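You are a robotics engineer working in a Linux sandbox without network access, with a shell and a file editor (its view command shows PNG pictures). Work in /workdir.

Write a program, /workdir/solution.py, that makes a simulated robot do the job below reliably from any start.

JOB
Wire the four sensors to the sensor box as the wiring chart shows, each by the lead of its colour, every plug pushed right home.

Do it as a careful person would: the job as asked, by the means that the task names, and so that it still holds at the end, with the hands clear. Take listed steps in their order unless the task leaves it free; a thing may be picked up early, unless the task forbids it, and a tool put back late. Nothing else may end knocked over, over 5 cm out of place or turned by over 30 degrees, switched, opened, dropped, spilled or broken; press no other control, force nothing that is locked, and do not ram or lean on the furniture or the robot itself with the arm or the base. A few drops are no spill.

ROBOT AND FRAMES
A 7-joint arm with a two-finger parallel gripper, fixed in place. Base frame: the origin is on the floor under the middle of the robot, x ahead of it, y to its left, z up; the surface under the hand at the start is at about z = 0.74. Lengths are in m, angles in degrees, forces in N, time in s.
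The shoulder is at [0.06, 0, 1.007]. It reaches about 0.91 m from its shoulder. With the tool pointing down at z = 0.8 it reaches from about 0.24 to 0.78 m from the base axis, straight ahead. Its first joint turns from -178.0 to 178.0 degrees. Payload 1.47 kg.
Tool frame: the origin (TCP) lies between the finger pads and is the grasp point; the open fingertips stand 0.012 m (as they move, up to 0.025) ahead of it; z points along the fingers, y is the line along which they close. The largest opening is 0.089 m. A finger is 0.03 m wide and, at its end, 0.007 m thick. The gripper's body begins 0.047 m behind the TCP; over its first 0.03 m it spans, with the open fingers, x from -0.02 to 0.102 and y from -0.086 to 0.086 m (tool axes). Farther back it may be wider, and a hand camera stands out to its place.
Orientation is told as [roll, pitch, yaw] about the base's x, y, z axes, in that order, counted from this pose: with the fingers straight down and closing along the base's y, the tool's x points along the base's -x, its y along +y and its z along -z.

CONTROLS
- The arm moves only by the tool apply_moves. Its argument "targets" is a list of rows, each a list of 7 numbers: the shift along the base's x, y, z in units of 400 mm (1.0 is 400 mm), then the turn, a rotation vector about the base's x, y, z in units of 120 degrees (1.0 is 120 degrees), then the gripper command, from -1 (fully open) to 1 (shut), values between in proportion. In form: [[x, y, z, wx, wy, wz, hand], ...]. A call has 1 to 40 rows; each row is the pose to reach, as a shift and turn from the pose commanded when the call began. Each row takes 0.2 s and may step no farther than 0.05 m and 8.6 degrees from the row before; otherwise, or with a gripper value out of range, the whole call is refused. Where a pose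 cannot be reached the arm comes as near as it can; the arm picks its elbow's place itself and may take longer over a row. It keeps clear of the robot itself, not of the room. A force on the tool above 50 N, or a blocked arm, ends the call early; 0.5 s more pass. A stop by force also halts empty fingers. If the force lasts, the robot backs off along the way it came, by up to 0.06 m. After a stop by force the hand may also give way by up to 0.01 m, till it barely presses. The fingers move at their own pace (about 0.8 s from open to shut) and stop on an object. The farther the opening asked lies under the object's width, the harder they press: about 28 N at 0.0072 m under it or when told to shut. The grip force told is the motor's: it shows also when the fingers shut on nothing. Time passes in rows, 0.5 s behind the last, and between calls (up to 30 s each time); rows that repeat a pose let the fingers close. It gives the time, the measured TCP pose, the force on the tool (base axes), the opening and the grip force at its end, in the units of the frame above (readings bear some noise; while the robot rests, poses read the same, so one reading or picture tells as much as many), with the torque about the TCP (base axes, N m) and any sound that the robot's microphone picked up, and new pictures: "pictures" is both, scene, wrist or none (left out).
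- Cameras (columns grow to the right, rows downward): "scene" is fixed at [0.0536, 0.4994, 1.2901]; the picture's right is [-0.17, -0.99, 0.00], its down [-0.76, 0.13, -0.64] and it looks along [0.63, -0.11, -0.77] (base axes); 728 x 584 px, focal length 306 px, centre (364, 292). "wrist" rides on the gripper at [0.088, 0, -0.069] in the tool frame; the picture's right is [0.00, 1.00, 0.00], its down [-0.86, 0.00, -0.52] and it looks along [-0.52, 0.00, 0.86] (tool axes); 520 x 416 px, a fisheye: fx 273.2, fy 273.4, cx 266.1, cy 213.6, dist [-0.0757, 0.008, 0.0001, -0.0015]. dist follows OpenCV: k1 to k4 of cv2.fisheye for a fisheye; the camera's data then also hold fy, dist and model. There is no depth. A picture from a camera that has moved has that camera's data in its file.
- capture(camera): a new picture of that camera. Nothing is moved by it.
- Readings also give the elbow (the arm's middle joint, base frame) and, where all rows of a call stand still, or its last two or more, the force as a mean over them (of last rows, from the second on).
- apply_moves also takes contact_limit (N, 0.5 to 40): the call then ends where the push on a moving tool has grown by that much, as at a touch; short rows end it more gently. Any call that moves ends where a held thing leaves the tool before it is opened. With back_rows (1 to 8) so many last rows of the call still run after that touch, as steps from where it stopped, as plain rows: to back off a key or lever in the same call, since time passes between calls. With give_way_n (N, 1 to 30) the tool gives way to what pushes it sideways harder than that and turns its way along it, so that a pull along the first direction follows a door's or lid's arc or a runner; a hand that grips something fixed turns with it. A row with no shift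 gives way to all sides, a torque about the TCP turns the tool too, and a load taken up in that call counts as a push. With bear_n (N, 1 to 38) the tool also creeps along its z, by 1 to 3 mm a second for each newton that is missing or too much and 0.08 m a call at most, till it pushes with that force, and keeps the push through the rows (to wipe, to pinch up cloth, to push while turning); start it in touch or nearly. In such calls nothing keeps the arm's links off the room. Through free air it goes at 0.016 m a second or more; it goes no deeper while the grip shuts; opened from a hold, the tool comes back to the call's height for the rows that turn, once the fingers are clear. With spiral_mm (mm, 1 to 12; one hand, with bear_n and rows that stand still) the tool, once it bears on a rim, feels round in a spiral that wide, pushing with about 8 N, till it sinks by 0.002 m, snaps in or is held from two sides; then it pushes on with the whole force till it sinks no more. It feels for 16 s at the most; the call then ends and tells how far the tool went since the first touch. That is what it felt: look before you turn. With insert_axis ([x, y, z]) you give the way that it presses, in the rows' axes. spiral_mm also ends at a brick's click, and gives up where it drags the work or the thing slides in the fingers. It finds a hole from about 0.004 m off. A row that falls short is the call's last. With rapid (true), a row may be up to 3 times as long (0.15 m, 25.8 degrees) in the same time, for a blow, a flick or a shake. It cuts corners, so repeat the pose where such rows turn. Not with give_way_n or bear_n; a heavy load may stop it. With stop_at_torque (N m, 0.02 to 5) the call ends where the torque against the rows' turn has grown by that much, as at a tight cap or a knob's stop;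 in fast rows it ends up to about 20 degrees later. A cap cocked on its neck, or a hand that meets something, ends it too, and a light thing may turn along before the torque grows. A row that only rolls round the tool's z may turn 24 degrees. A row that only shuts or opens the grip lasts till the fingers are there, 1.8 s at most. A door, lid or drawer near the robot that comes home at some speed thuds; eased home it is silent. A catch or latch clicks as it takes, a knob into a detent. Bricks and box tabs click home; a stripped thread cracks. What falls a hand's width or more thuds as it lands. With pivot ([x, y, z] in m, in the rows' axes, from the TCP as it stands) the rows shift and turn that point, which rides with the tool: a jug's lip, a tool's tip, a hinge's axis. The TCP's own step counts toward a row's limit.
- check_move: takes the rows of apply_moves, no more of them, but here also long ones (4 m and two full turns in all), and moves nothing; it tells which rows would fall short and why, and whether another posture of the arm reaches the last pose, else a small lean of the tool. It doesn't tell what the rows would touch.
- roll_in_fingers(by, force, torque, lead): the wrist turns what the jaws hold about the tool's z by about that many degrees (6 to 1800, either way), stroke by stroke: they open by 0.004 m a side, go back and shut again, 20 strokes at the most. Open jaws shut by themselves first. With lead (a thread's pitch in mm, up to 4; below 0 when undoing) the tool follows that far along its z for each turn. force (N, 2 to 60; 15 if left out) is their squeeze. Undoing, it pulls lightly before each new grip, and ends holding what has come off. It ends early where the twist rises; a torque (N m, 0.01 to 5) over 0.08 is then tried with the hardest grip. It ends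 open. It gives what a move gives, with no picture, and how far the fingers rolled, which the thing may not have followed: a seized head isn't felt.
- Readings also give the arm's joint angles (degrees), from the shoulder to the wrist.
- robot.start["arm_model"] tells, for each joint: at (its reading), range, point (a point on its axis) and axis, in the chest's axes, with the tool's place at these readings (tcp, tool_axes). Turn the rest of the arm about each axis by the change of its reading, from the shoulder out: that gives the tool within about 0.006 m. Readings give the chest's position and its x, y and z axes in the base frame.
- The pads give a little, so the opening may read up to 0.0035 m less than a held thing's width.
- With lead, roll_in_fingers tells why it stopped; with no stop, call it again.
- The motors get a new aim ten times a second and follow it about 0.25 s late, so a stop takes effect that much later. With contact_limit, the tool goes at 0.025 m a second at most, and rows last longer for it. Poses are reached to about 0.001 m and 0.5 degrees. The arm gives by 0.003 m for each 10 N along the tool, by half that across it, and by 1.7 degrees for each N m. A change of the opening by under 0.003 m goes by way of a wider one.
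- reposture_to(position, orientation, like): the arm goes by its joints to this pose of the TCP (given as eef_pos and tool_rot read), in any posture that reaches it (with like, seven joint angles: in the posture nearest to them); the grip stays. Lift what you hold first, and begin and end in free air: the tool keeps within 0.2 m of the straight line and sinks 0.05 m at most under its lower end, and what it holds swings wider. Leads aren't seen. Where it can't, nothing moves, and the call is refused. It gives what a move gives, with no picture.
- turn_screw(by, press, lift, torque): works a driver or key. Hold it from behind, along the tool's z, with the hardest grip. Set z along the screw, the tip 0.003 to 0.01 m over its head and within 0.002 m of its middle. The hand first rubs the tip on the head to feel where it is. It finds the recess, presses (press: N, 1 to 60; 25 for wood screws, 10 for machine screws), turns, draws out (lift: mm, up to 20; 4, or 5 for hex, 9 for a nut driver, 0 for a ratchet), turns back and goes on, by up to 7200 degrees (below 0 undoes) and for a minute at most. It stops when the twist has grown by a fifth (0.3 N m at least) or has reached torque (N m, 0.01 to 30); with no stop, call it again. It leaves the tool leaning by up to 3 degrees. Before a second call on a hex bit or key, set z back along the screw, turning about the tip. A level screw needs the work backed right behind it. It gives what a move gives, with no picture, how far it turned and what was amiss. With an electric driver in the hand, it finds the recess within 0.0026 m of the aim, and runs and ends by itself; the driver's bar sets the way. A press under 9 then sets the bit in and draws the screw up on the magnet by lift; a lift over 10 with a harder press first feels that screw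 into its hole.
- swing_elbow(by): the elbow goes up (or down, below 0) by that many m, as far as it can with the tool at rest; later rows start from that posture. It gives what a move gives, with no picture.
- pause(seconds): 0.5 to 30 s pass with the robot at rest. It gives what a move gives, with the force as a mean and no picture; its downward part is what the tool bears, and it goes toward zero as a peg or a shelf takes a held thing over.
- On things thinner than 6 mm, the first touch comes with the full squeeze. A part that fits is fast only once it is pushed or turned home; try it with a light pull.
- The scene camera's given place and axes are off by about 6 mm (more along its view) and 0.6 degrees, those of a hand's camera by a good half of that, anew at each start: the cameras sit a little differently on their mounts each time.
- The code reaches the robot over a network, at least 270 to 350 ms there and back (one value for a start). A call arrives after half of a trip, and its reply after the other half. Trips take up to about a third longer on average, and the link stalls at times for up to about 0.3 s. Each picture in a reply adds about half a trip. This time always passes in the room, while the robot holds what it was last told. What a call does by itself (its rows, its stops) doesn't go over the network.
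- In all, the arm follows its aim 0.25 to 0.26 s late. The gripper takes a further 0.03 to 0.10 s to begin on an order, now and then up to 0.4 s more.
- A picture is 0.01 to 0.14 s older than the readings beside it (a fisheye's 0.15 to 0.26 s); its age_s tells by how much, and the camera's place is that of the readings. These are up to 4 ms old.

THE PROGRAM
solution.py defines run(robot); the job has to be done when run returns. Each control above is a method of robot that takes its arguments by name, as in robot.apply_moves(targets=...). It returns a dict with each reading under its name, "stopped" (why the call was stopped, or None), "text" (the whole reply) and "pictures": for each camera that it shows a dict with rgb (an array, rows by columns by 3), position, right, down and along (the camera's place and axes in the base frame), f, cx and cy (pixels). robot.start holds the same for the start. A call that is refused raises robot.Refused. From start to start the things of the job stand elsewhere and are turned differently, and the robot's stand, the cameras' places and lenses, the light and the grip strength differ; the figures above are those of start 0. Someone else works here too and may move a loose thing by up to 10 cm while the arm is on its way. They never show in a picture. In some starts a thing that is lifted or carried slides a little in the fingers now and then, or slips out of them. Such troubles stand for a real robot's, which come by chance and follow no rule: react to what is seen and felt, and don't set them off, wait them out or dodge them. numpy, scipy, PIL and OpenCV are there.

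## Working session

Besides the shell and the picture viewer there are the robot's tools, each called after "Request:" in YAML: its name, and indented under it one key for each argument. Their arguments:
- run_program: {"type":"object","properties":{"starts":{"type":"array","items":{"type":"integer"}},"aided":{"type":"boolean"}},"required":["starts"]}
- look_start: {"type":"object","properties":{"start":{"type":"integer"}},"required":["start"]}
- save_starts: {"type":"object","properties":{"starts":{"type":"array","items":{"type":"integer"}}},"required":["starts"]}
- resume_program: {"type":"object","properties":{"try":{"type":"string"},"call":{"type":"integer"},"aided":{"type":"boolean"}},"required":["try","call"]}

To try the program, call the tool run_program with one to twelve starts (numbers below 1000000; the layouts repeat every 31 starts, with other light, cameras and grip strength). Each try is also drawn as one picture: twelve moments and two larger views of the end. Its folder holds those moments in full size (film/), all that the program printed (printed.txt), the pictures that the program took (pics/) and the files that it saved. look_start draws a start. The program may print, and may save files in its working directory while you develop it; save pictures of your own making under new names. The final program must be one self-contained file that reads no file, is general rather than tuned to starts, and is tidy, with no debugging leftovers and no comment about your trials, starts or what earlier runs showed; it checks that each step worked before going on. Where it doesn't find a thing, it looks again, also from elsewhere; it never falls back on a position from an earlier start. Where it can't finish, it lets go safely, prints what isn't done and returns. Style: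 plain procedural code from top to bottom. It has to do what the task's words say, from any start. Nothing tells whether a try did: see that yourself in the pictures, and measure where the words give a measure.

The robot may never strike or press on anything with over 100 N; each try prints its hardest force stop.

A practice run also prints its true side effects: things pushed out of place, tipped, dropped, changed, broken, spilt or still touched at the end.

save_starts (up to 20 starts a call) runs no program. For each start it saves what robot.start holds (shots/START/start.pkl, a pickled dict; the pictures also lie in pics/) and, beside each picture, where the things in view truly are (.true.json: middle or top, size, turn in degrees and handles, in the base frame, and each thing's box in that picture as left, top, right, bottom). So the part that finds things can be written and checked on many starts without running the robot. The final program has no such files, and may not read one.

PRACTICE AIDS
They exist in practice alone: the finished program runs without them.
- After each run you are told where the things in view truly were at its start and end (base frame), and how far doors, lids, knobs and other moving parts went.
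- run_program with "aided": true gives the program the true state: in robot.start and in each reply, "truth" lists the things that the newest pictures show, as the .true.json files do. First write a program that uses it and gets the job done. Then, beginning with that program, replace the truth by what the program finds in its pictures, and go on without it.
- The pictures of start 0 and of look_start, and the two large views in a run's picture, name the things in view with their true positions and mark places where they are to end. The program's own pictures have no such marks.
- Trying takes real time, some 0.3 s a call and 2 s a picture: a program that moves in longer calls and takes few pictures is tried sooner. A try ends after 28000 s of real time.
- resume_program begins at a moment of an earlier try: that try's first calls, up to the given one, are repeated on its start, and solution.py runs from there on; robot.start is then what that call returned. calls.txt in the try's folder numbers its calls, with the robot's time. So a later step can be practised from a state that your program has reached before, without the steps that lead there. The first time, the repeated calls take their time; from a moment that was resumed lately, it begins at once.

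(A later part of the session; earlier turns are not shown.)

View /workdir/v/a.png

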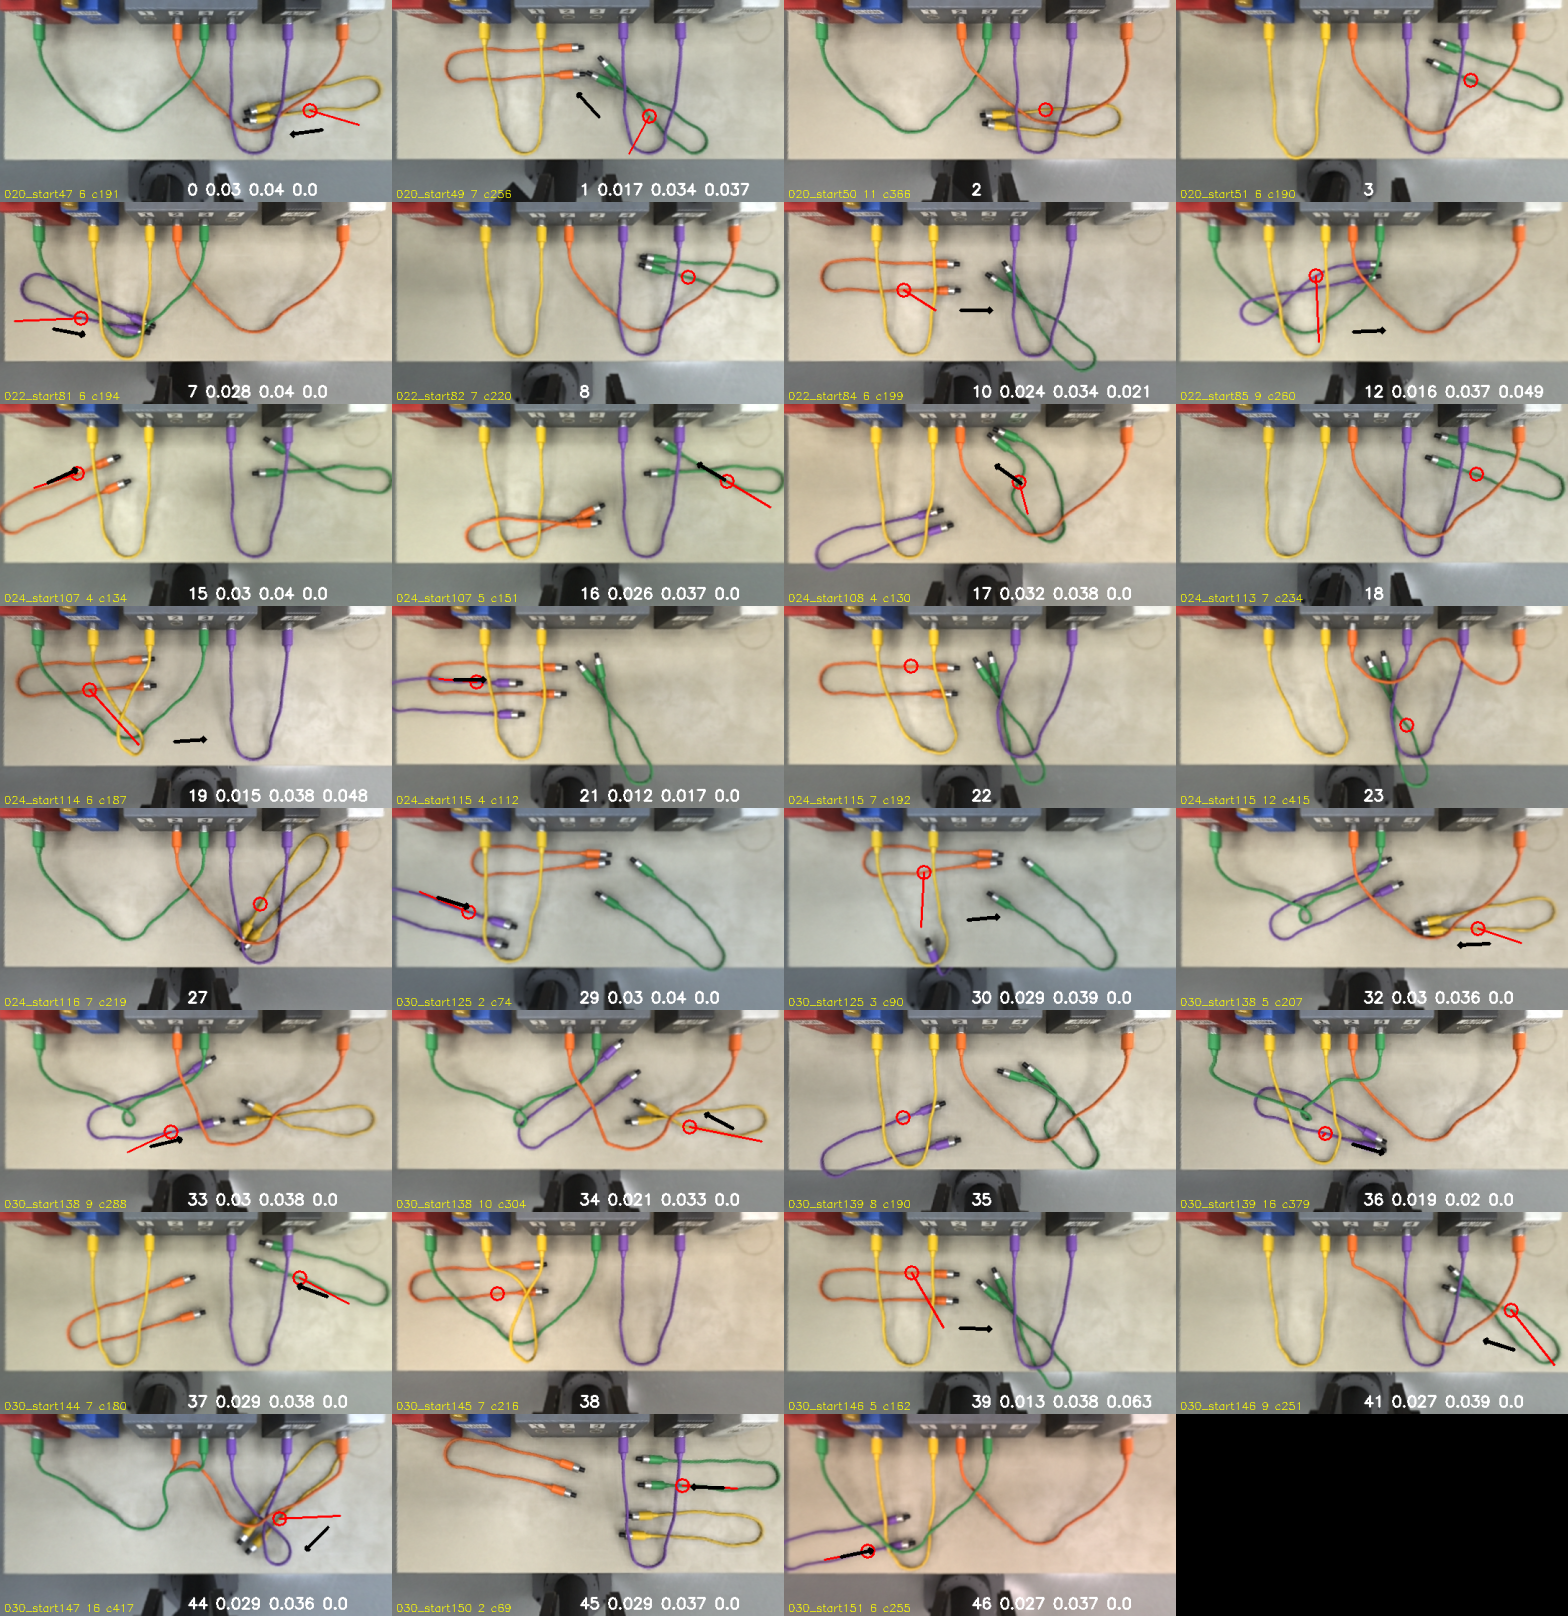

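```bash
cd /workdir; wc -l src/*; cat src/10_head.py src/20_motion.py
```

```text
  140 src/10_head.py
   99 src/20_motion.py
  154 src/30_camera.py
  179 src/40_row.py
   58 src/45_chart.py
  201 src/50_plugs.py
  390 src/60_plan.py
  311 src/70_act.py
  120 src/90_run.py
 1652 total
"""Wire four sensors to the sensor box as the wiring chart shows.

The hand camera finds the row of devices, calibrates its own mount on the
sockets and reads the chart. Then each plug is found, gripped from above with
the camera over its nose, measured in the fingers and pushed home. A lead's
first plug is lifted till the lead hangs, so that its second plug can be landed
on a clear spot. At the end every plug is pressed once more and looked at.

Row coordinates are (right, into the devices, up), from the point of the bench
under the middle of the box's face.
"""
import itertools
from collections import Counter
from types import SimpleNamespace

import cv2
import numpy as np
from scipy import ndimage
from scipy.optimize import least_squares, linear_sum_assignment
from scipy.spatial.distance import cdist
from scipy.spatial.transform import Rotation

UP = np.array([0.0, 0.0, 1.0])
BENCH_Z = 0.74

# The hand, in the tool frame.
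TOOL_AT_ZERO = np.diag([-1.0, 1.0, -1.0])
CAMERA = np.array([0.088, 0.0, -0.069])
FULL_OPENING = 0.0888
WORK_OPENING = 0.026
CABLE_OPENING = 0.018
PUSH_OPENING = 0.010
FINGER_END = 0.0232
FINGER_HALF_WIDTH = 0.015

# The devices, in row coordinates. Sockets are numbered from left to right.
SOCKET_PLACES = np.array([-0.235, -0.150, -0.063, -0.021, 0.021, 0.063, 0.150, 0.235])
SOCKET_HEIGHT = 0.040
NUMBER_HEIGHT = 0.066
SENSOR_SOCKETS = (0, 1, 6, 7)
SENSOR_COLOURS = ((205, 60, 55), (65, 105, 205), (50, 50, 52), (232, 228, 225))
BOX_SOCKETS = (2, 3, 4, 5)
SOCKET_NAMES = ("DOOR", "FLOW", "BOX 1", "BOX 2", "BOX 3", "BOX 4", "AIR", "TRAY")
DEVICE_BLOCKS = (
    [((-0.088, 0.0, 0.0), (0.088, 0.060, 0.080))]
    + [((s - 0.022, 0.0, 0.0), (s + 0.022, 0.050, 0.078)) for s in SOCKET_PLACES[list(SENSOR_SOCKETS)]]
    + [((-0.245, 0.008, 0.078), (-0.225, 0.042, 0.114)), ((-0.159, -0.005, 0.078), (-0.141, 0.055, 0.107)),
       ((0.136, 0.011, 0.078), (0.164, 0.039, 0.106)), ((0.227, 0.017, 0.078), (0.243, 0.033, 0.118))]
)

# A block in row coordinates that ends just short of the bench's near edges.
INSIDE_EDGES = ((-0.315, -0.228, -1), (1, 1, 1))

# A plug, by the distance back from its tip.
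NOSE_END, COLLAR_END, BODY_END, PLUG_END, STIFF_END = 0.010, 0.021, 0.045, 0.054, 0.075
BODY_MIDDLE = 0.033
SEATED_DEPTH, DEEP_ENOUGH = 0.010, 0.009
NOSE_RADIUS, BODY_RADIUS = 0.004, 0.0074
CABLE_LENGTH, HALF_LEAD = 0.41, 0.23
LYING_HEIGHT = 0.0076

# The lowest corner of the fingers grips this far behind the tip and under the axis.
GRIP_BACK, GRIP_UNDER = 0.043, 0.006
STAND_OFF = np.array([0.0, -0.05, 0.04])

# Where the nose is tried on a socket, across and up in mm.
PECKS = ((0, 0.5), (0, 2.2), (0, -1.2), (1.5, 0.5), (-1.5, 0.5), (0, 3.9), (0, -2.9), (0, 5.6), (0, -4.6))

# A hanging lead's lower plug is this far behind the hand. A harder pull in N could loosen a plug that is in.
HANG_BEHIND = 0.065
PULL_LIMIT = 4
HOME_FORCE = 16

# The camera's places and leans for looking over the bench, and how they are shifted to look from elsewhere.
LOOKOUTS = (((-0.13, -0.19, 0.30), 20), ((0.0, -0.08, 0.32), 8), ((0.13, -0.19, 0.30), 20))
ELSEWHERE = ((0, 0, 0), (-0.08, -0.03, 0.03), (0.08, -0.03, 0.03), (0, 0.03, -0.04), (0, -0.05, 0.05))
ROUNDS = 45

# Colours as they look where the bench looks like BENCH_RGB, and the hue tolerance in degrees.
BENCH_RGB = np.array([190.0, 180.0, 160.0])
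LEADS = {
    "green": ((73, 153, 92), 28),
    "yellow": ((235, 197, 63), 17),
    "purple": ((133, 88, 178), 20),
    "orange": ((237, 117, 57), 15),
}


class GiveUp(Exception):
    """The job cannot be carried on."""


# ---------------------------------------------------------------- geometry

def unit(v):
    return v / np.linalg.norm(v, axis=-1, keepdims=True)


def level(heading):
    """The horizontal unit vector at this heading in degrees."""
    return np.array([np.cos(np.radians(heading)), np.sin(np.radians(heading)), 0.0])


def heading_of(v):
    return float(np.degrees(np.arctan2(v[1], v[0])))


def wrap(angle):
    return (angle + 180.0) % 360.0 - 180.0


def hand_axes(heading, lean, roll=0.0):
    """Tool axes with the camera's side toward the heading and the fingers leaning that way."""
    turn = Rotation.from_euler("ZXY", [heading, roll, -lean], degrees=True)
    return turn.as_matrix() @ np.diag([1.0, -1.0, -1.0])


def make_row(origin, heading):
    ahead = level(heading)
    return SimpleNamespace(origin=np.asarray(origin, float), heading=heading,
                           axes=np.column_stack([np.cross(ahead, UP), ahead, UP]))


def from_row(row, points):
    return row.origin + np.asarray(points, float) @ row.axes.T


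def to_row(row, points):
    return (np.asarray(points, float) - row.origin) @ row.axes


def block_corners(low, high):
    return np.array([[x, y, z] for x in (low[0], high[0]) for y in (low[1], high[1]) for z in (low[2], high[2])])


def block_distance(points, low, high):
    """Signed distance of points from an axis-parallel block."""
    out = np.maximum(np.asarray(low) - points, points - np.asarray(high))
    return np.linalg.norm(np.maximum(out, 0), axis=-1) + np.minimum(out.max(-1), 0)


# ------------------------------------------------------------------ motion

def tool_pose(job):
    """The measured place and axes of the tool."""
    turn = Rotation.from_euler("xyz", job.reading["tool_rot"], degrees=True)
    return np.array(job.reading["eef_pos"], float), turn.as_matrix() @ TOOL_AT_ZERO


def force_on_tool(job):
    return np.array(job.reading.get("mean force", job.reading["ft_force"]), float)


def send(job, steps, **options):
    """Run rows of (shift, rotation vector in degrees); True unless the robot stopped early."""
    hand = float(np.clip(1 - 2 * job.opening / FULL_OPENING, -1, 1))
    rows = [[*map(float, shift / 0.4), *map(float, turn / 120), hand] for shift, turn in steps]
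    job.reading = job.robot.apply_moves(targets=rows, **options)
    job.snapped = job.snapped or "snap" in str(job.reading.get("heard", ""))
    return job.reading["stopped"] is None


def shift(job, by, step=0.03, hold=1, **options):
    """Move the commanded pose straight by this vector."""
    count = int(np.clip(np.ceil(np.linalg.norm(by) / step), 1, 40 - hold))
    shares = [k / count for k in range(1, count + 1)] + [1.0] * hold
    return send(job, [(share * np.asarray(by, float), np.zeros(3)) for share in shares], **options)


def rows_through(job, poses, step, turn_step):
    """Rows from the present pose through these (place, axes) poses."""
    start, start_axes = tool_pose(job)
    last, last_axes = start, start_axes
    steps = []
    for place, axes in poses:
        turn = Rotation.from_matrix(axes @ last_axes.T).as_rotvec(degrees=True)
        count = int(np.ceil(max(np.linalg.norm(place - last) / step, np.linalg.norm(turn) / turn_step, 1)))
        for share in np.arange(1, count + 1) / count:
            between = Rotation.from_rotvec(turn * share, degrees=True).as_matrix() @ last_axes
            steps.append((last + (place - last) * share - start,
                          Rotation.from_matrix(between @ start_axes.T).as_rotvec(degrees=True)))
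        last, last_axes = place, axes
    return steps


def move(job, poses, step=0.04, turn_step=8.0, hold=1, pictures="none", **options):
    """Move through (place, axes) poses; True unless the robot stopped early."""
    while True:
        steps = rows_through(job, poses[:1], step, turn_step)
        taken = 1
        while taken < len(poses) and len(rows_through(job, poses[:taken + 1], step, turn_step)) + hold <= 40:
            taken += 1
            steps = rows_through(job, poses[:taken], step, turn_step)
        if len(steps) + hold > 40:
            steps, taken = steps[:30], 0
        poses = poses[taken:]
        if not poses:
            return send(job, steps + steps[-1:] * hold, pictures=pictures, **options)
        if not send(job, steps, **options):
            return False


def set_opening(job, opening, rows=3, **options):
    job.opening = opening
    shift(job, np.zeros(3), hold=rows - 1, **options)


def reposture(job, place, axes):
    """Go by the joints to a pose, with the elbow up; False where the robot refuses."""
    bearing = heading_of(place)
    wrist = float(np.clip(wrap(bearing - heading_of(axes[:, 0])), -170, 170))
    angles = Rotation.from_matrix(axes @ TOOL_AT_ZERO.T).as_euler("xyz", degrees=True)
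    try:
        job.reading = job.robot.reposture_to(position=[float(x) for x in place],
                                             orientation=[float(x) for x in angles],
                                             like=[bearing, 0.0, 0.0, 125.0, 0.0, 30.0, wrist])
    except job.robot.Refused:
        return False
    return True


def go_by_joints(job, place, axes):
    if not reposture(job, place, axes):
        move(job, [(place, axes)])


def turn_between(first, second, place):
    """The turn from one heading of the hand to another that the wrist can make near this place."""
    bearing = heading_of(place)
    return wrap(second - bearing) - wrap(first - bearing)


def settle(job, place, axes, within=0.0004):
    """Correct the small error left after a move."""
    move(job, [(place, axes)], hold=2)
    for _ in range(3):
        error = place - tool_pose(job)[0]
        if np.linalg.norm(error) > within:
            shift(job, error, hold=1)
```

```bash
cd /workdir; cat src/60_plan.py
```

```text
# ---------------------------------------------------------- choosing grips

def plug_skin(tip, axis):
    """Points on a plug's surface."""
    side = unit(np.cross(axis, UP))
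    angles = np.arange(5)[:, None] * np.pi / 4
    ring = np.cos(angles) * side + np.sin(angles) * np.cross(side, axis)
    return np.concatenate([tip - back * axis + ring * (BODY_RADIUS if NOSE_END < back < BODY_END else NOSE_RADIUS)
                           for back in np.arange(0, PLUG_END, 0.004)])


def fixed_points(job):
    """Points on the devices and on the plugs that sit in them."""
    parts = [plug_skin(seated_tip(job, socket), job.row.axes[:, 1]) for socket in job.plugged]
    for low, high in DEVICE_BLOCKS:
        spans = [np.linspace(a, b, int((b - a) / 0.005) + 2) for a, b in zip(low, high)]
        points = np.stack(np.meshgrid(*spans), -1).reshape(-1, 3)
        parts.append(from_row(job.row, points[block_distance(points, low, high) > -1e-6]))
    return np.concatenate(parts)


def clearances(points, place, axes, opening):
    """How far each point is from the hand at this pose."""
    local = (points - place) @ axes
    return np.min([block_distance(local, *block) for block in hand_blocks(opening)], axis=0)


def crowding(points, place, axes, opening):
    """How much of these loose things the fingers would land on or shut on."""
    local = (points - place) @ axes
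    between = ((-FINGER_HALF_WIDTH, -opening / 2, -0.047), (FINGER_HALF_WIDTH, opening / 2, FINGER_END))
    gaps = np.minimum(clearances(points, place, axes, opening), block_distance(local, *between))
    return float(np.clip(1 - gaps / 0.002, 0, 1).sum())


def lies_flat(job, plug):
    return plug.middle[2] - job.row.origin[2] < LYING_HEIGHT + 0.0018 and abs(plug.axis[2]) < 0.16


def grip_pose(plug, lean, turn=0, roll=0):
    """The tool's pose for gripping a plug's body, with the camera over its nose."""
    pitch = np.degrees(np.arcsin(plug.axis[2]))
    axes = hand_axes(heading_of(plug.axis) + turn, lean + pitch, roll)
    along, up = lean_axes(lean)
    under = GRIP_UNDER - 0.002 * bool(roll)
    middle = [-FINGER_HALF_WIDTH, 0, FINGER_END] + under * up + (GRIP_BACK - BODY_MIDDLE) * along
    return plug.middle - axes @ middle, axes


def lean_axes(lean):
    """A level plug's axis and the upward direction, in the frame of a hand that leans so much."""
    sin, cos = np.sin(np.radians(lean)), np.cos(np.radians(lean))
    return np.array([cos, 0, sin]), np.array([sin, 0, -cos])


def levelled(job, plug):
    """The plug, set exactly on the bench if it lies about flat."""
    if not lies_flat(job, plug):
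        return plug
    middle, axis = np.array([*plug.middle[:2], job.row.origin[2] + LYING_HEIGHT]), level(heading_of(plug.axis))
    return SimpleNamespace(**{**vars(plug), "middle": middle, "axis": axis, "tip": middle + BODY_MIDDLE * axis})


def loose_points(scene, plug):
    """Points on the other loose plugs, and points on the cables apart from this plug."""
    skins = [plug_skin(other.tip, other.axis) for other in scene.plugs if other is not plug]
    own = scene.cables[plug.colour]
    back = np.clip((plug.tip - own) @ plug.axis, 0, PLUG_END + 0.015)
    cables = [own[np.linalg.norm(own - plug.tip + back[:, None] * plug.axis, axis=1) > 0.016]]
    cables += [points for colour, points in scene.cables.items() if colour != plug.colour]
    return np.reshape(skins, (-1, 3)), np.concatenate(cables)


def failed_near(job, point):
    """How many grips have failed at about this point."""
    return sum(np.linalg.norm(point - spot) < 0.015 for spot in job.missed)


def wrist_reaches(place, axes):
    return abs(wrap(heading_of(axes[:, 0]) - heading_of(place))) < 169


def near_to(points, middle, radius):
    return points[np.linalg.norm(points - middle, axis=1) < radius]


def plan_grip(job, scene, plug):
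    """The cheapest way to grip a plug, or None where the hand has no room."""
    fixed = near_to(fixed_points(job), plug.middle, 0.2)
    plugs, cables = (near_to(points, plug.middle, 0.1) for points in loose_points(scene, plug))
    grips = []
    for lean, turn, roll in itertools.product((20, 30), (0, -12, 12), (0, -12, 12)):
        opening = WORK_OPENING + 0.003 * bool(turn)
        place, axes = grip_pose(levelled(job, plug), lean, turn, roll)
        cost = (0.6 * crowding(plugs, place, axes, opening) + 0.15 * crowding(cables, place, axes, opening)
                + abs(turn) / 8 + abs(roll) / 5 + (lean - 20) / 10 + 5 * failed_near(job, plug.middle))
        if cost < 6.5 and wrist_reaches(place, axes):
            grips.append(SimpleNamespace(kind="plug", colour=plug.colour, plug=plug, place=place, axes=axes, lean=lean,
                                         turn=turn, roll=roll, opening=opening, cost=cost))
    return next((grip for grip in sorted(grips, key=lambda grip: grip.cost)
                 if clearances(fixed, grip.place, grip.axes, grip.opening).min(initial=1) > 0.003), None)


def seated_socket(job, colour):
    """A socket that holds a plug of this lead, or None."""
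    return next((socket for socket, plugged in job.plugged.items() if plugged == colour), None)


def tether(job, colour):
    """Where the cable leaves the lead's plug that is in, or None."""
    socket = seated_socket(job, colour)
    return None if socket is None else seated_tip(job, socket) - PLUG_END * job.row.axes[:, 1]


def trace_cable(points, plug):
    """The cable's course from a plug on, and the length of cable up to each point of it."""
    path, way = [plug.tip - PLUG_END * plug.axis], unit(-plug.axis[:2])
    for _ in range(50):
        offsets = points - path[-1]
        far = np.linalg.norm(offsets[:, :2], axis=1) + 1e-9
        straight = offsets[:, :2] @ way / far
        for reach, cone in ((0.012, 0.6), (0.024, 0.85), (0.04, 0.93)):
            ahead = (far > 0.005) & (far < reach) & (straight > cone) & (np.abs(offsets[:, 2]) < 0.008 + far)
            if ahead.sum() > 1:
                break
        else:
            break
        path.append(np.average(points[ahead], axis=0, weights=np.exp(8 * straight[ahead])))
        way = unit(0.4 * way + 0.6 * unit((path[-1] - path[-2])[:2]))
    return np.array(path), np.cumsum(np.linalg.norm(np.diff(path, axis=0, prepend=path[:1]), axis=1))


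def socket_for(job, scene, plug):
    """The socket for this plug, such that the bend in the lead does not have to turn over."""
    left, right = sorted(job.wiring[plug.colour])
    if left in job.plugged or right in job.plugged:
        return right if left in job.plugged else left
    path, length = trace_cable(scene.cables[plug.colour], plug)
    bend = wrap(np.diff([heading_of(step) for step in np.diff(path[(length > 0.1) & (length < 0.3)], axis=0)])).sum()
    if abs(bend) < 90:
        others = [other.middle for other in scene.plugs if other.colour == plug.colour and other is not plug]
        bend = np.cross(others[0] - plug.middle, plug.axis)[2] if others else 0
    return right if bend < 0 else left


def slide_free(scene, plug):
    """The shortest slide along its axis that leaves no other cable across a plug or its stiff tail, or None."""
    others = np.concatenate([points for colour, points in scene.cables.items() if colour != plug.colour])
    axis = level(heading_of(plug.axis))
    backs = ((plug.tip - others) @ axis)[np.abs((others - plug.tip) @ np.cross(axis, UP)) < 0.008]
    for slide in sorted(np.arange(-8, 13) * 0.005, key=abs):
        if np.sum((backs + slide > -0.005) & (backs + slide < STIFF_END)) < 2:
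            return slide * axis
    return None


def plan_cable_grip(job, scene, colour):
    """Where to take a lead by its cable, as near as may be to a loose plug; None where nowhere."""
    points, anchor = scene.cables[colour], tether(job, colour)
    plugs = [plug for plug in scene.plugs if plug.colour == colour]
    from_plug, owners = np.full(len(points), 0.25), np.full(len(points), None)
    for plug in plugs:
        path, length = trace_cable(points, plug)
        gaps = cdist(points, path)
        along = np.where(gaps.min(1) < 0.008, length[gaps.argmin(1)], np.inf)
        owners[along < from_plug] = plug
        from_plug = np.minimum(from_plug, along)
    from_plug[block_distance(to_row(job.row, points), *INSIDE_EDGES) > 0.008] = np.inf
    if anchor is not None:
        from_plug[(from_plug > 0.13) | (np.linalg.norm(points - anchor, axis=1) < 0.06)] = np.inf
    fixed, grips = fixed_points(job), []
    loose = np.concatenate([np.zeros((0, 3))] + [plug_skin(plug.tip, plug.axis) for plug in scene.plugs]
                           + [cable for other, cable in scene.cables.items() if other != colour])
    for index in np.argsort(from_plug)[:np.isfinite(from_plug).sum():2]:
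        section = near_to(points, points[index], 0.016)
        middle = section.mean(0)
        _, spread, ways = np.linalg.svd(section - middle)
        if (len(section) < 7 or np.ptp(section @ ways[0]) < 0.02 or spread[1] > 0.35 * spread[0]
                or abs(ways[0, 2]) > 0.45):
            continue
        beside = points[np.linalg.norm(np.cross(points - middle, ways[0]), axis=1) > 0.007]
        near = near_to(np.concatenate([loose, beside]), middle, 0.08)
        place = middle + (FINGER_END + max(0.0005 - to_row(job.row, middle)[2], -0.007)) * UP
        for way in (ways[0], -ways[0]):
            axes = hand_axes(heading_of(way), 0)
            room = clearances(near_to(fixed, middle, 0.2), place, axes, CABLE_OPENING).min(initial=1)
            if room > 0.004 and wrist_reaches(place, axes):
                cost = (0.5 * crowding(near, place, axes, CABLE_OPENING) + 40 * abs(from_plug[index] - 0.03)
                        + abs(wrap(heading_of(way) - job.row.heading)) / 180 + 10 * failed_near(job, middle))
                grips.append(SimpleNamespace(kind="cable", colour=colour, plug=owners[index], middle=middle,
                                             place=place, axes=axes, from_plug=from_plug[index], cost=cost))
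    return min(grips, key=lambda grip: grip.cost, default=None)


def room_for_plug(job, scene, colour, middles, way):
    """How clear of the other leads a plug would lie at these places, all in row coordinates."""
    seated = [seated_tip(job, socket) - back * job.row.axes[:, 1] for socket in job.plugged for back in (0.025, 0.05)]
    others = to_row(job.row, np.concatenate(
        [points for other, points in scene.cables.items() if other != colour]
        + [plug_skin(plug.tip, plug.axis)[::5] for plug in scene.plugs if plug.colour != colour]
        + [np.reshape([*seated, *job.missed, job.row.origin], (-1, 3))]))
    gaps = [cdist((middles + along * way)[:, :2], others[:, :2]) - 0.4 * others[:, 2] for along in (-0.02, 0, 0.02)]
    return np.minimum(np.min(gaps, axis=(0, 2)), 0.04)


def overhang(job, scene, colour):
    """Where a lead with a plug out of sight runs off the bench, in row coordinates; None if it doesn't."""
    known = sum(plug.colour == colour for plug in scene.plugs) + (seated_socket(job, colour) is not None)
    points = to_row(job.row, scene.cables[colour])
    beyond = block_distance(points, *INSIDE_EDGES)
    if known == 2 or beyond.max(initial=0) == 0:
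        return None
    return np.maximum(points[beyond.argmax(), :2], (-0.335, -0.27))


def plan_landing(job, scene, colour, socket):
    """Where the hanging plug is to land when the other goes into this socket, and where the lead's bend will lie."""
    side = 1 if socket == min(job.wiring[colour]) else -1
    slides, edge, landings = np.linspace(-0.05, 0.05, 11), overhang(job, scene, colour), []
    bends = np.column_stack([SOCKET_PLACES[socket] + slides, np.full(11, -0.235), np.zeros(11)])
    for angle in range(30, 61, 5):
        way = level(90 - side * angle)
        tips = bends + HALF_LEAD * way
        score = (room_for_plug(job, scene, colour, tips - BODY_MIDDLE * way, way) - 0.08 * np.abs(slides)
                 - abs(angle - 45) / 5000 - np.maximum(np.abs(tips[:, 0]) - 0.27, 0))
        best = score.argmax()
        landings.append(SimpleNamespace(tip=tips[best], bend=bends[best], score=score[best], edge=edge))
    return max(landings, key=lambda landing: landing.score)


def overstretch(job, colour, holds, from_plug):
    """By how much a lead, held so far from its loose plug, would be too short to reach these places in the row."""
    anchor = tether(job, colour)
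    if anchor is None:
        return 0
    return np.maximum(np.linalg.norm(from_row(job.row, holds) - anchor, axis=1) + 0.08 + from_plug - CABLE_LENGTH, 0)


def free_place(job, scene, colour, held, middle, axis, from_plug):
    """The shortest move and turn of a lead, held at this point, that leaves its plug lying clear.

    A plug that dangles may swing to either side, and over an edge it would pull a loose lead off the bench.
    """
    held, middle, axis = to_row(job.row, held), to_row(job.row, middle), axis @ job.row.axes
    spots = plane_points([-0.25, -0.085, 0], [0.01, 0, 0], [0, -0.01, 0], 53, 12).reshape(-1, 3)
    moves = []
    for turn in (0, 25, -25, 50, -50):
        spin = Rotation.from_euler("z", turn, degrees=True)
        way, holds = level(heading_of(axis) + turn), spots + spin.apply(held - middle) * [1, 1, 0]
        travel = (holds - held) * [1, 1, 0]
        score = room_for_plug(job, scene, colour, spots, way)
        score -= 0.05 * np.linalg.norm(travel, axis=1) + abs(turn) / 15000
        score -= np.maximum(block_distance(holds, (-0.29, -0.21, -1), (0.30, -0.07, 1)), 0)
        swings = (from_plug + BODY_END) * np.array([level(heading_of(way) + swing) for swing in (-75, 0, 75)])
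        beyond = block_distance(holds + swings[:, None], *INSIDE_EDGES).max(0, initial=0)
        if tether(job, colour) is None:
            score -= 0.3 * np.maximum(block_distance(spots - HALF_LEAD * way, (-0.31, -0.23, -1), (0.33, 0, 1)), 0)
            score -= 2 * beyond + 0.01 * max(-way[1], 0) + 0.05 * np.maximum(-travel @ axis, 0)
        else:
            score -= 0.1 * beyond + overstretch(job, colour, holds, from_plug) + abs(wrap(heading_of(way) - 90)) / 30000
        moves.append((score.max(), job.row.axes @ travel[score.argmax()], turn))
    return max(moves, key=lambda move: move[0])[1:]


def plan_slide(job, scene, grip):
    """A short slide of a held cable over the bench that leaves its plug lying clear; None if there is none.

    The lead's other plug goes along with the lengthwise part of the slide, and the fingers push other cables aside.
    """
    held, middle = to_row(job.row, [grip.middle, grip.plug.middle]) * [1, 1, 0]
    way = level(heading_of(grip.plug.axis @ job.row.axes))
    slides = plane_points([-0.125, -0.125, 0], [0.01, 0, 0], [0, 0.01, 0], 26, 26).reshape(-1, 3)
    lengths, lengthwise = np.linalg.norm(slides, axis=1), (slides @ way)[:, None] * way
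    room = room_for_plug(job, scene, grip.colour, middle + slides, way)
    cost = (0.07 * lengths + np.maximum(block_distance(middle + slides, (-0.27, -0.2, -1), (0.3, -0.085, 1)), 0)
            + np.maximum(block_distance(held + slides, (-0.335, -0.225, -1), (0.335, 0, 1)), 0))
    for twin in scene.plugs:
        if twin.colour == grip.colour and twin is not grip.plug:
            line = to_row(job.row, twin.tip - np.linspace(0.01, STIFF_END, 10)[:, None] * twin.axis) * [1, 1, 0]
            room = np.minimum(room, cdist(middle + slides - lengthwise, line).min(1) - 0.005)
            cost += np.maximum(block_distance(line[3] + lengthwise, *INSIDE_EDGES) + 0.2 * lengths, 0)
    others = np.concatenate([lead_points(scene, colour) for colour in LEADS if colour != grip.colour])
    others = to_row(job.row, others) * [1, 1, 0] - held
    ahead, beside = unit(slides) @ others.T, np.cross(unit(slides), UP) @ others.T
    pushed = np.where((ahead > 0) & (np.abs(beside) < 0.012), lengths[:, None] + 0.012 - ahead, 0).max(1, initial=0)
    score, fixed = np.minimum(room, 0.036) - cost - 0.25 * pushed, near_to(fixed_points(job), grip.middle, 0.3)
    for best in np.argsort(-score)[:np.sum(score > 0.012)]:
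        slide = job.row.axes @ slides[best]
        if clearances(fixed, grip.place + slide, grip.axes, CABLE_OPENING).min(initial=1) > 0.004:
            print("   slide score", round(score[best], 3), round(room[best], 3), round(pushed[best], 3))  # dev
            return slide
    return None


def drag_place(job, scene, grip):
    """Where to draw a held cable so that the plug that trails behind it comes to lie clear."""
    trailing = scene.cables[grip.colour].mean(0) if grip.plug is None else grip.plug.middle
    held, trailing = to_row(job.row, [grip.middle, trailing]) * [1, 1, 0]
    spots = plane_points([-0.335, -0.11, 0], [0.01, 0, 0], [0, -0.01, 0], 67, 8).reshape(-1, 3)
    ways, reach = unit(trailing - spots), grip.from_plug + PLUG_END - BODY_MIDDLE
    score = room_for_plug(job, scene, grip.colour, spots + reach * ways, ways)
    score -= 0.05 * np.linalg.norm(spots - held, axis=1) + 0.1 * np.maximum((spots - held) @ unit(trailing - held), 0)
    score -= np.maximum(reach + 0.04 - np.linalg.norm(trailing - spots, axis=1), 0)
    score -= overstretch(job, grip.colour, spots, grip.from_plug)
    return from_row(job.row, spots[score.argmax()])


def lead_points(scene, colour):
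    """Points along a lead's cable and its loose plugs."""
    backs = np.arange(0.002, PLUG_END, 0.003)[:, None]
    return np.concatenate([scene.cables[colour]]
                          + [plug.tip - backs * plug.axis for plug in scene.plugs if plug.colour == colour])


def overlap(job, lead, other):
    """Whether another lead holds this one down, and how likely the two are hooked into each other.

    Of two that lie as much over as under each other, the outer one counts as on top.
    """
    below, above = np.nonzero(cdist(lead[:, :2], other[:, :2]) < 0.008)
    if len(above) == 0:
        return False, 0.0
    over = np.clip(other[above, 2] - lead[below, 2], -0.005, 0.005).sum() / (len(above) + 10)
    outer = np.sign((lead.mean(0) - other.mean(0)) @ job.row.axes[:, 1])
    return over > -0.0008 * outer, float(np.clip(1.5 - abs(over) / 0.002, 0.3, 1))


def wired_course(job, colour):
    """Where a lead's cable will lie once both its plugs are in, in the plane of the bench."""
    left, right = np.sort(SOCKET_PLACES[list(job.wiring[colour])])
    half, share = (right - left) / 2, np.linspace(-1, 1, 81)
    depth = 0.92 * np.sqrt(max(CABLE_LENGTH ** 2 / 4 - half ** 2, 0)) * np.sqrt(1 - np.abs(share))
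    return from_row(job.row, np.column_stack([left + half + half * share, -0.044 - depth, 0 * share]))[:, :2]


def grip_loss(grips, cover):
    """How much worse the best of a lead's grips gets once cables lie over these points of the bench."""
    after = [grip.cost for grip in grips if cdist(cover, grip.plug.middle[None, :2]).min() > 0.025]
    return min(after, default=10) - min((grip.cost for grip in grips), default=0)


def order_costs(job, points, grips):
    """For each loose lead, how much the others will be in each other's way if it is wired first.

    A lead that is drawn out from under a wired one could drag a lead that is hooked into it off the bench.
    """
    wired = [colour for colour in LEADS if colour not in grips]
    courses = {colour: wired_course(job, colour) for colour in LEADS}
    crosses = {(a, b): cdist(courses[a], points[b][:, :2]).min() < 0.01 for a in LEADS for b in points}
    overlaps = {(a, b): overlap(job, points[a], points[b]) for a, b in itertools.permutations(points, 2)}
    costs = dict.fromkeys(points, np.inf)
    for order in filter(None, itertools.permutations(points)):
        cost = 0
        for k, colour in enumerate(order):
            loops = [courses[earlier] for earlier in order[:k] if crosses[earlier, colour]]
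            cost += (len(loops) + sum(crosses[other, colour] for other in wired)) ** 2
            cost += grip_loss(grips[colour], np.concatenate(loops)) if loops else 0
            for pinned, hooked in (overlaps[colour, later] for later in order[k + 1:]):
                cost += 40 * pinned + 50 * hooked * bool(loops)
        costs[order[0]] = min(costs[order[0]], cost)
    return costs


def choose_grip(job, scene):
    """The next step: a grip on a plug or on a cable, or laying a half-done lead afresh; None if there is none."""
    count = {colour: list(job.plugged.values()).count(colour) for colour in LEADS}
    grips = {colour: list(filter(None, (plan_grip(job, scene, plug) for plug in scene.plugs if plug.colour == colour)))
             for colour in LEADS if count[colour] < 2}
    loose = {colour: lead_points(scene, colour) for colour in grips if count[colour] == 0}
    ranks = order_costs(job, {colour: points for colour, points in loose.items() if len(points)}, grips)
    ranks = {colour: cost - min(ranks.values()) for colour, cost in ranks.items()}
    ranks.update({colour: -20 for colour in grips if count[colour] == 1})
    ranked = []
    for colour, rank in ranks.items():
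        rank += 1.5 * job.setbacks[colour]
        if count[colour]:
            ranked.append((rank + 14, SimpleNamespace(kind="afresh", colour=colour)))
        for grip in grips[colour]:
            grip.socket, grip.landing, grip.slide = socket_for(job, scene, grip.plug), None, None
            cost = 0.5 * grip.cost
            if count[colour] == 0:
                grip.landing, grip.slide = plan_landing(job, scene, colour, grip.socket), slide_free(scene, grip.plug)
                cost += 4 - 100 * grip.landing.score + 3 * (grip.slide is None)
            ranked.append((rank + cost, grip))
        cable = None if grips[colour] else plan_cable_grip(job, scene, colour)
        if cable is not None:
            ranked.append((rank + 7 + 0.5 * cable.cost + 2 * job.moves[colour], cable))
    return min(ranked, key=lambda entry: entry[0], default=(0, None))[1]
```

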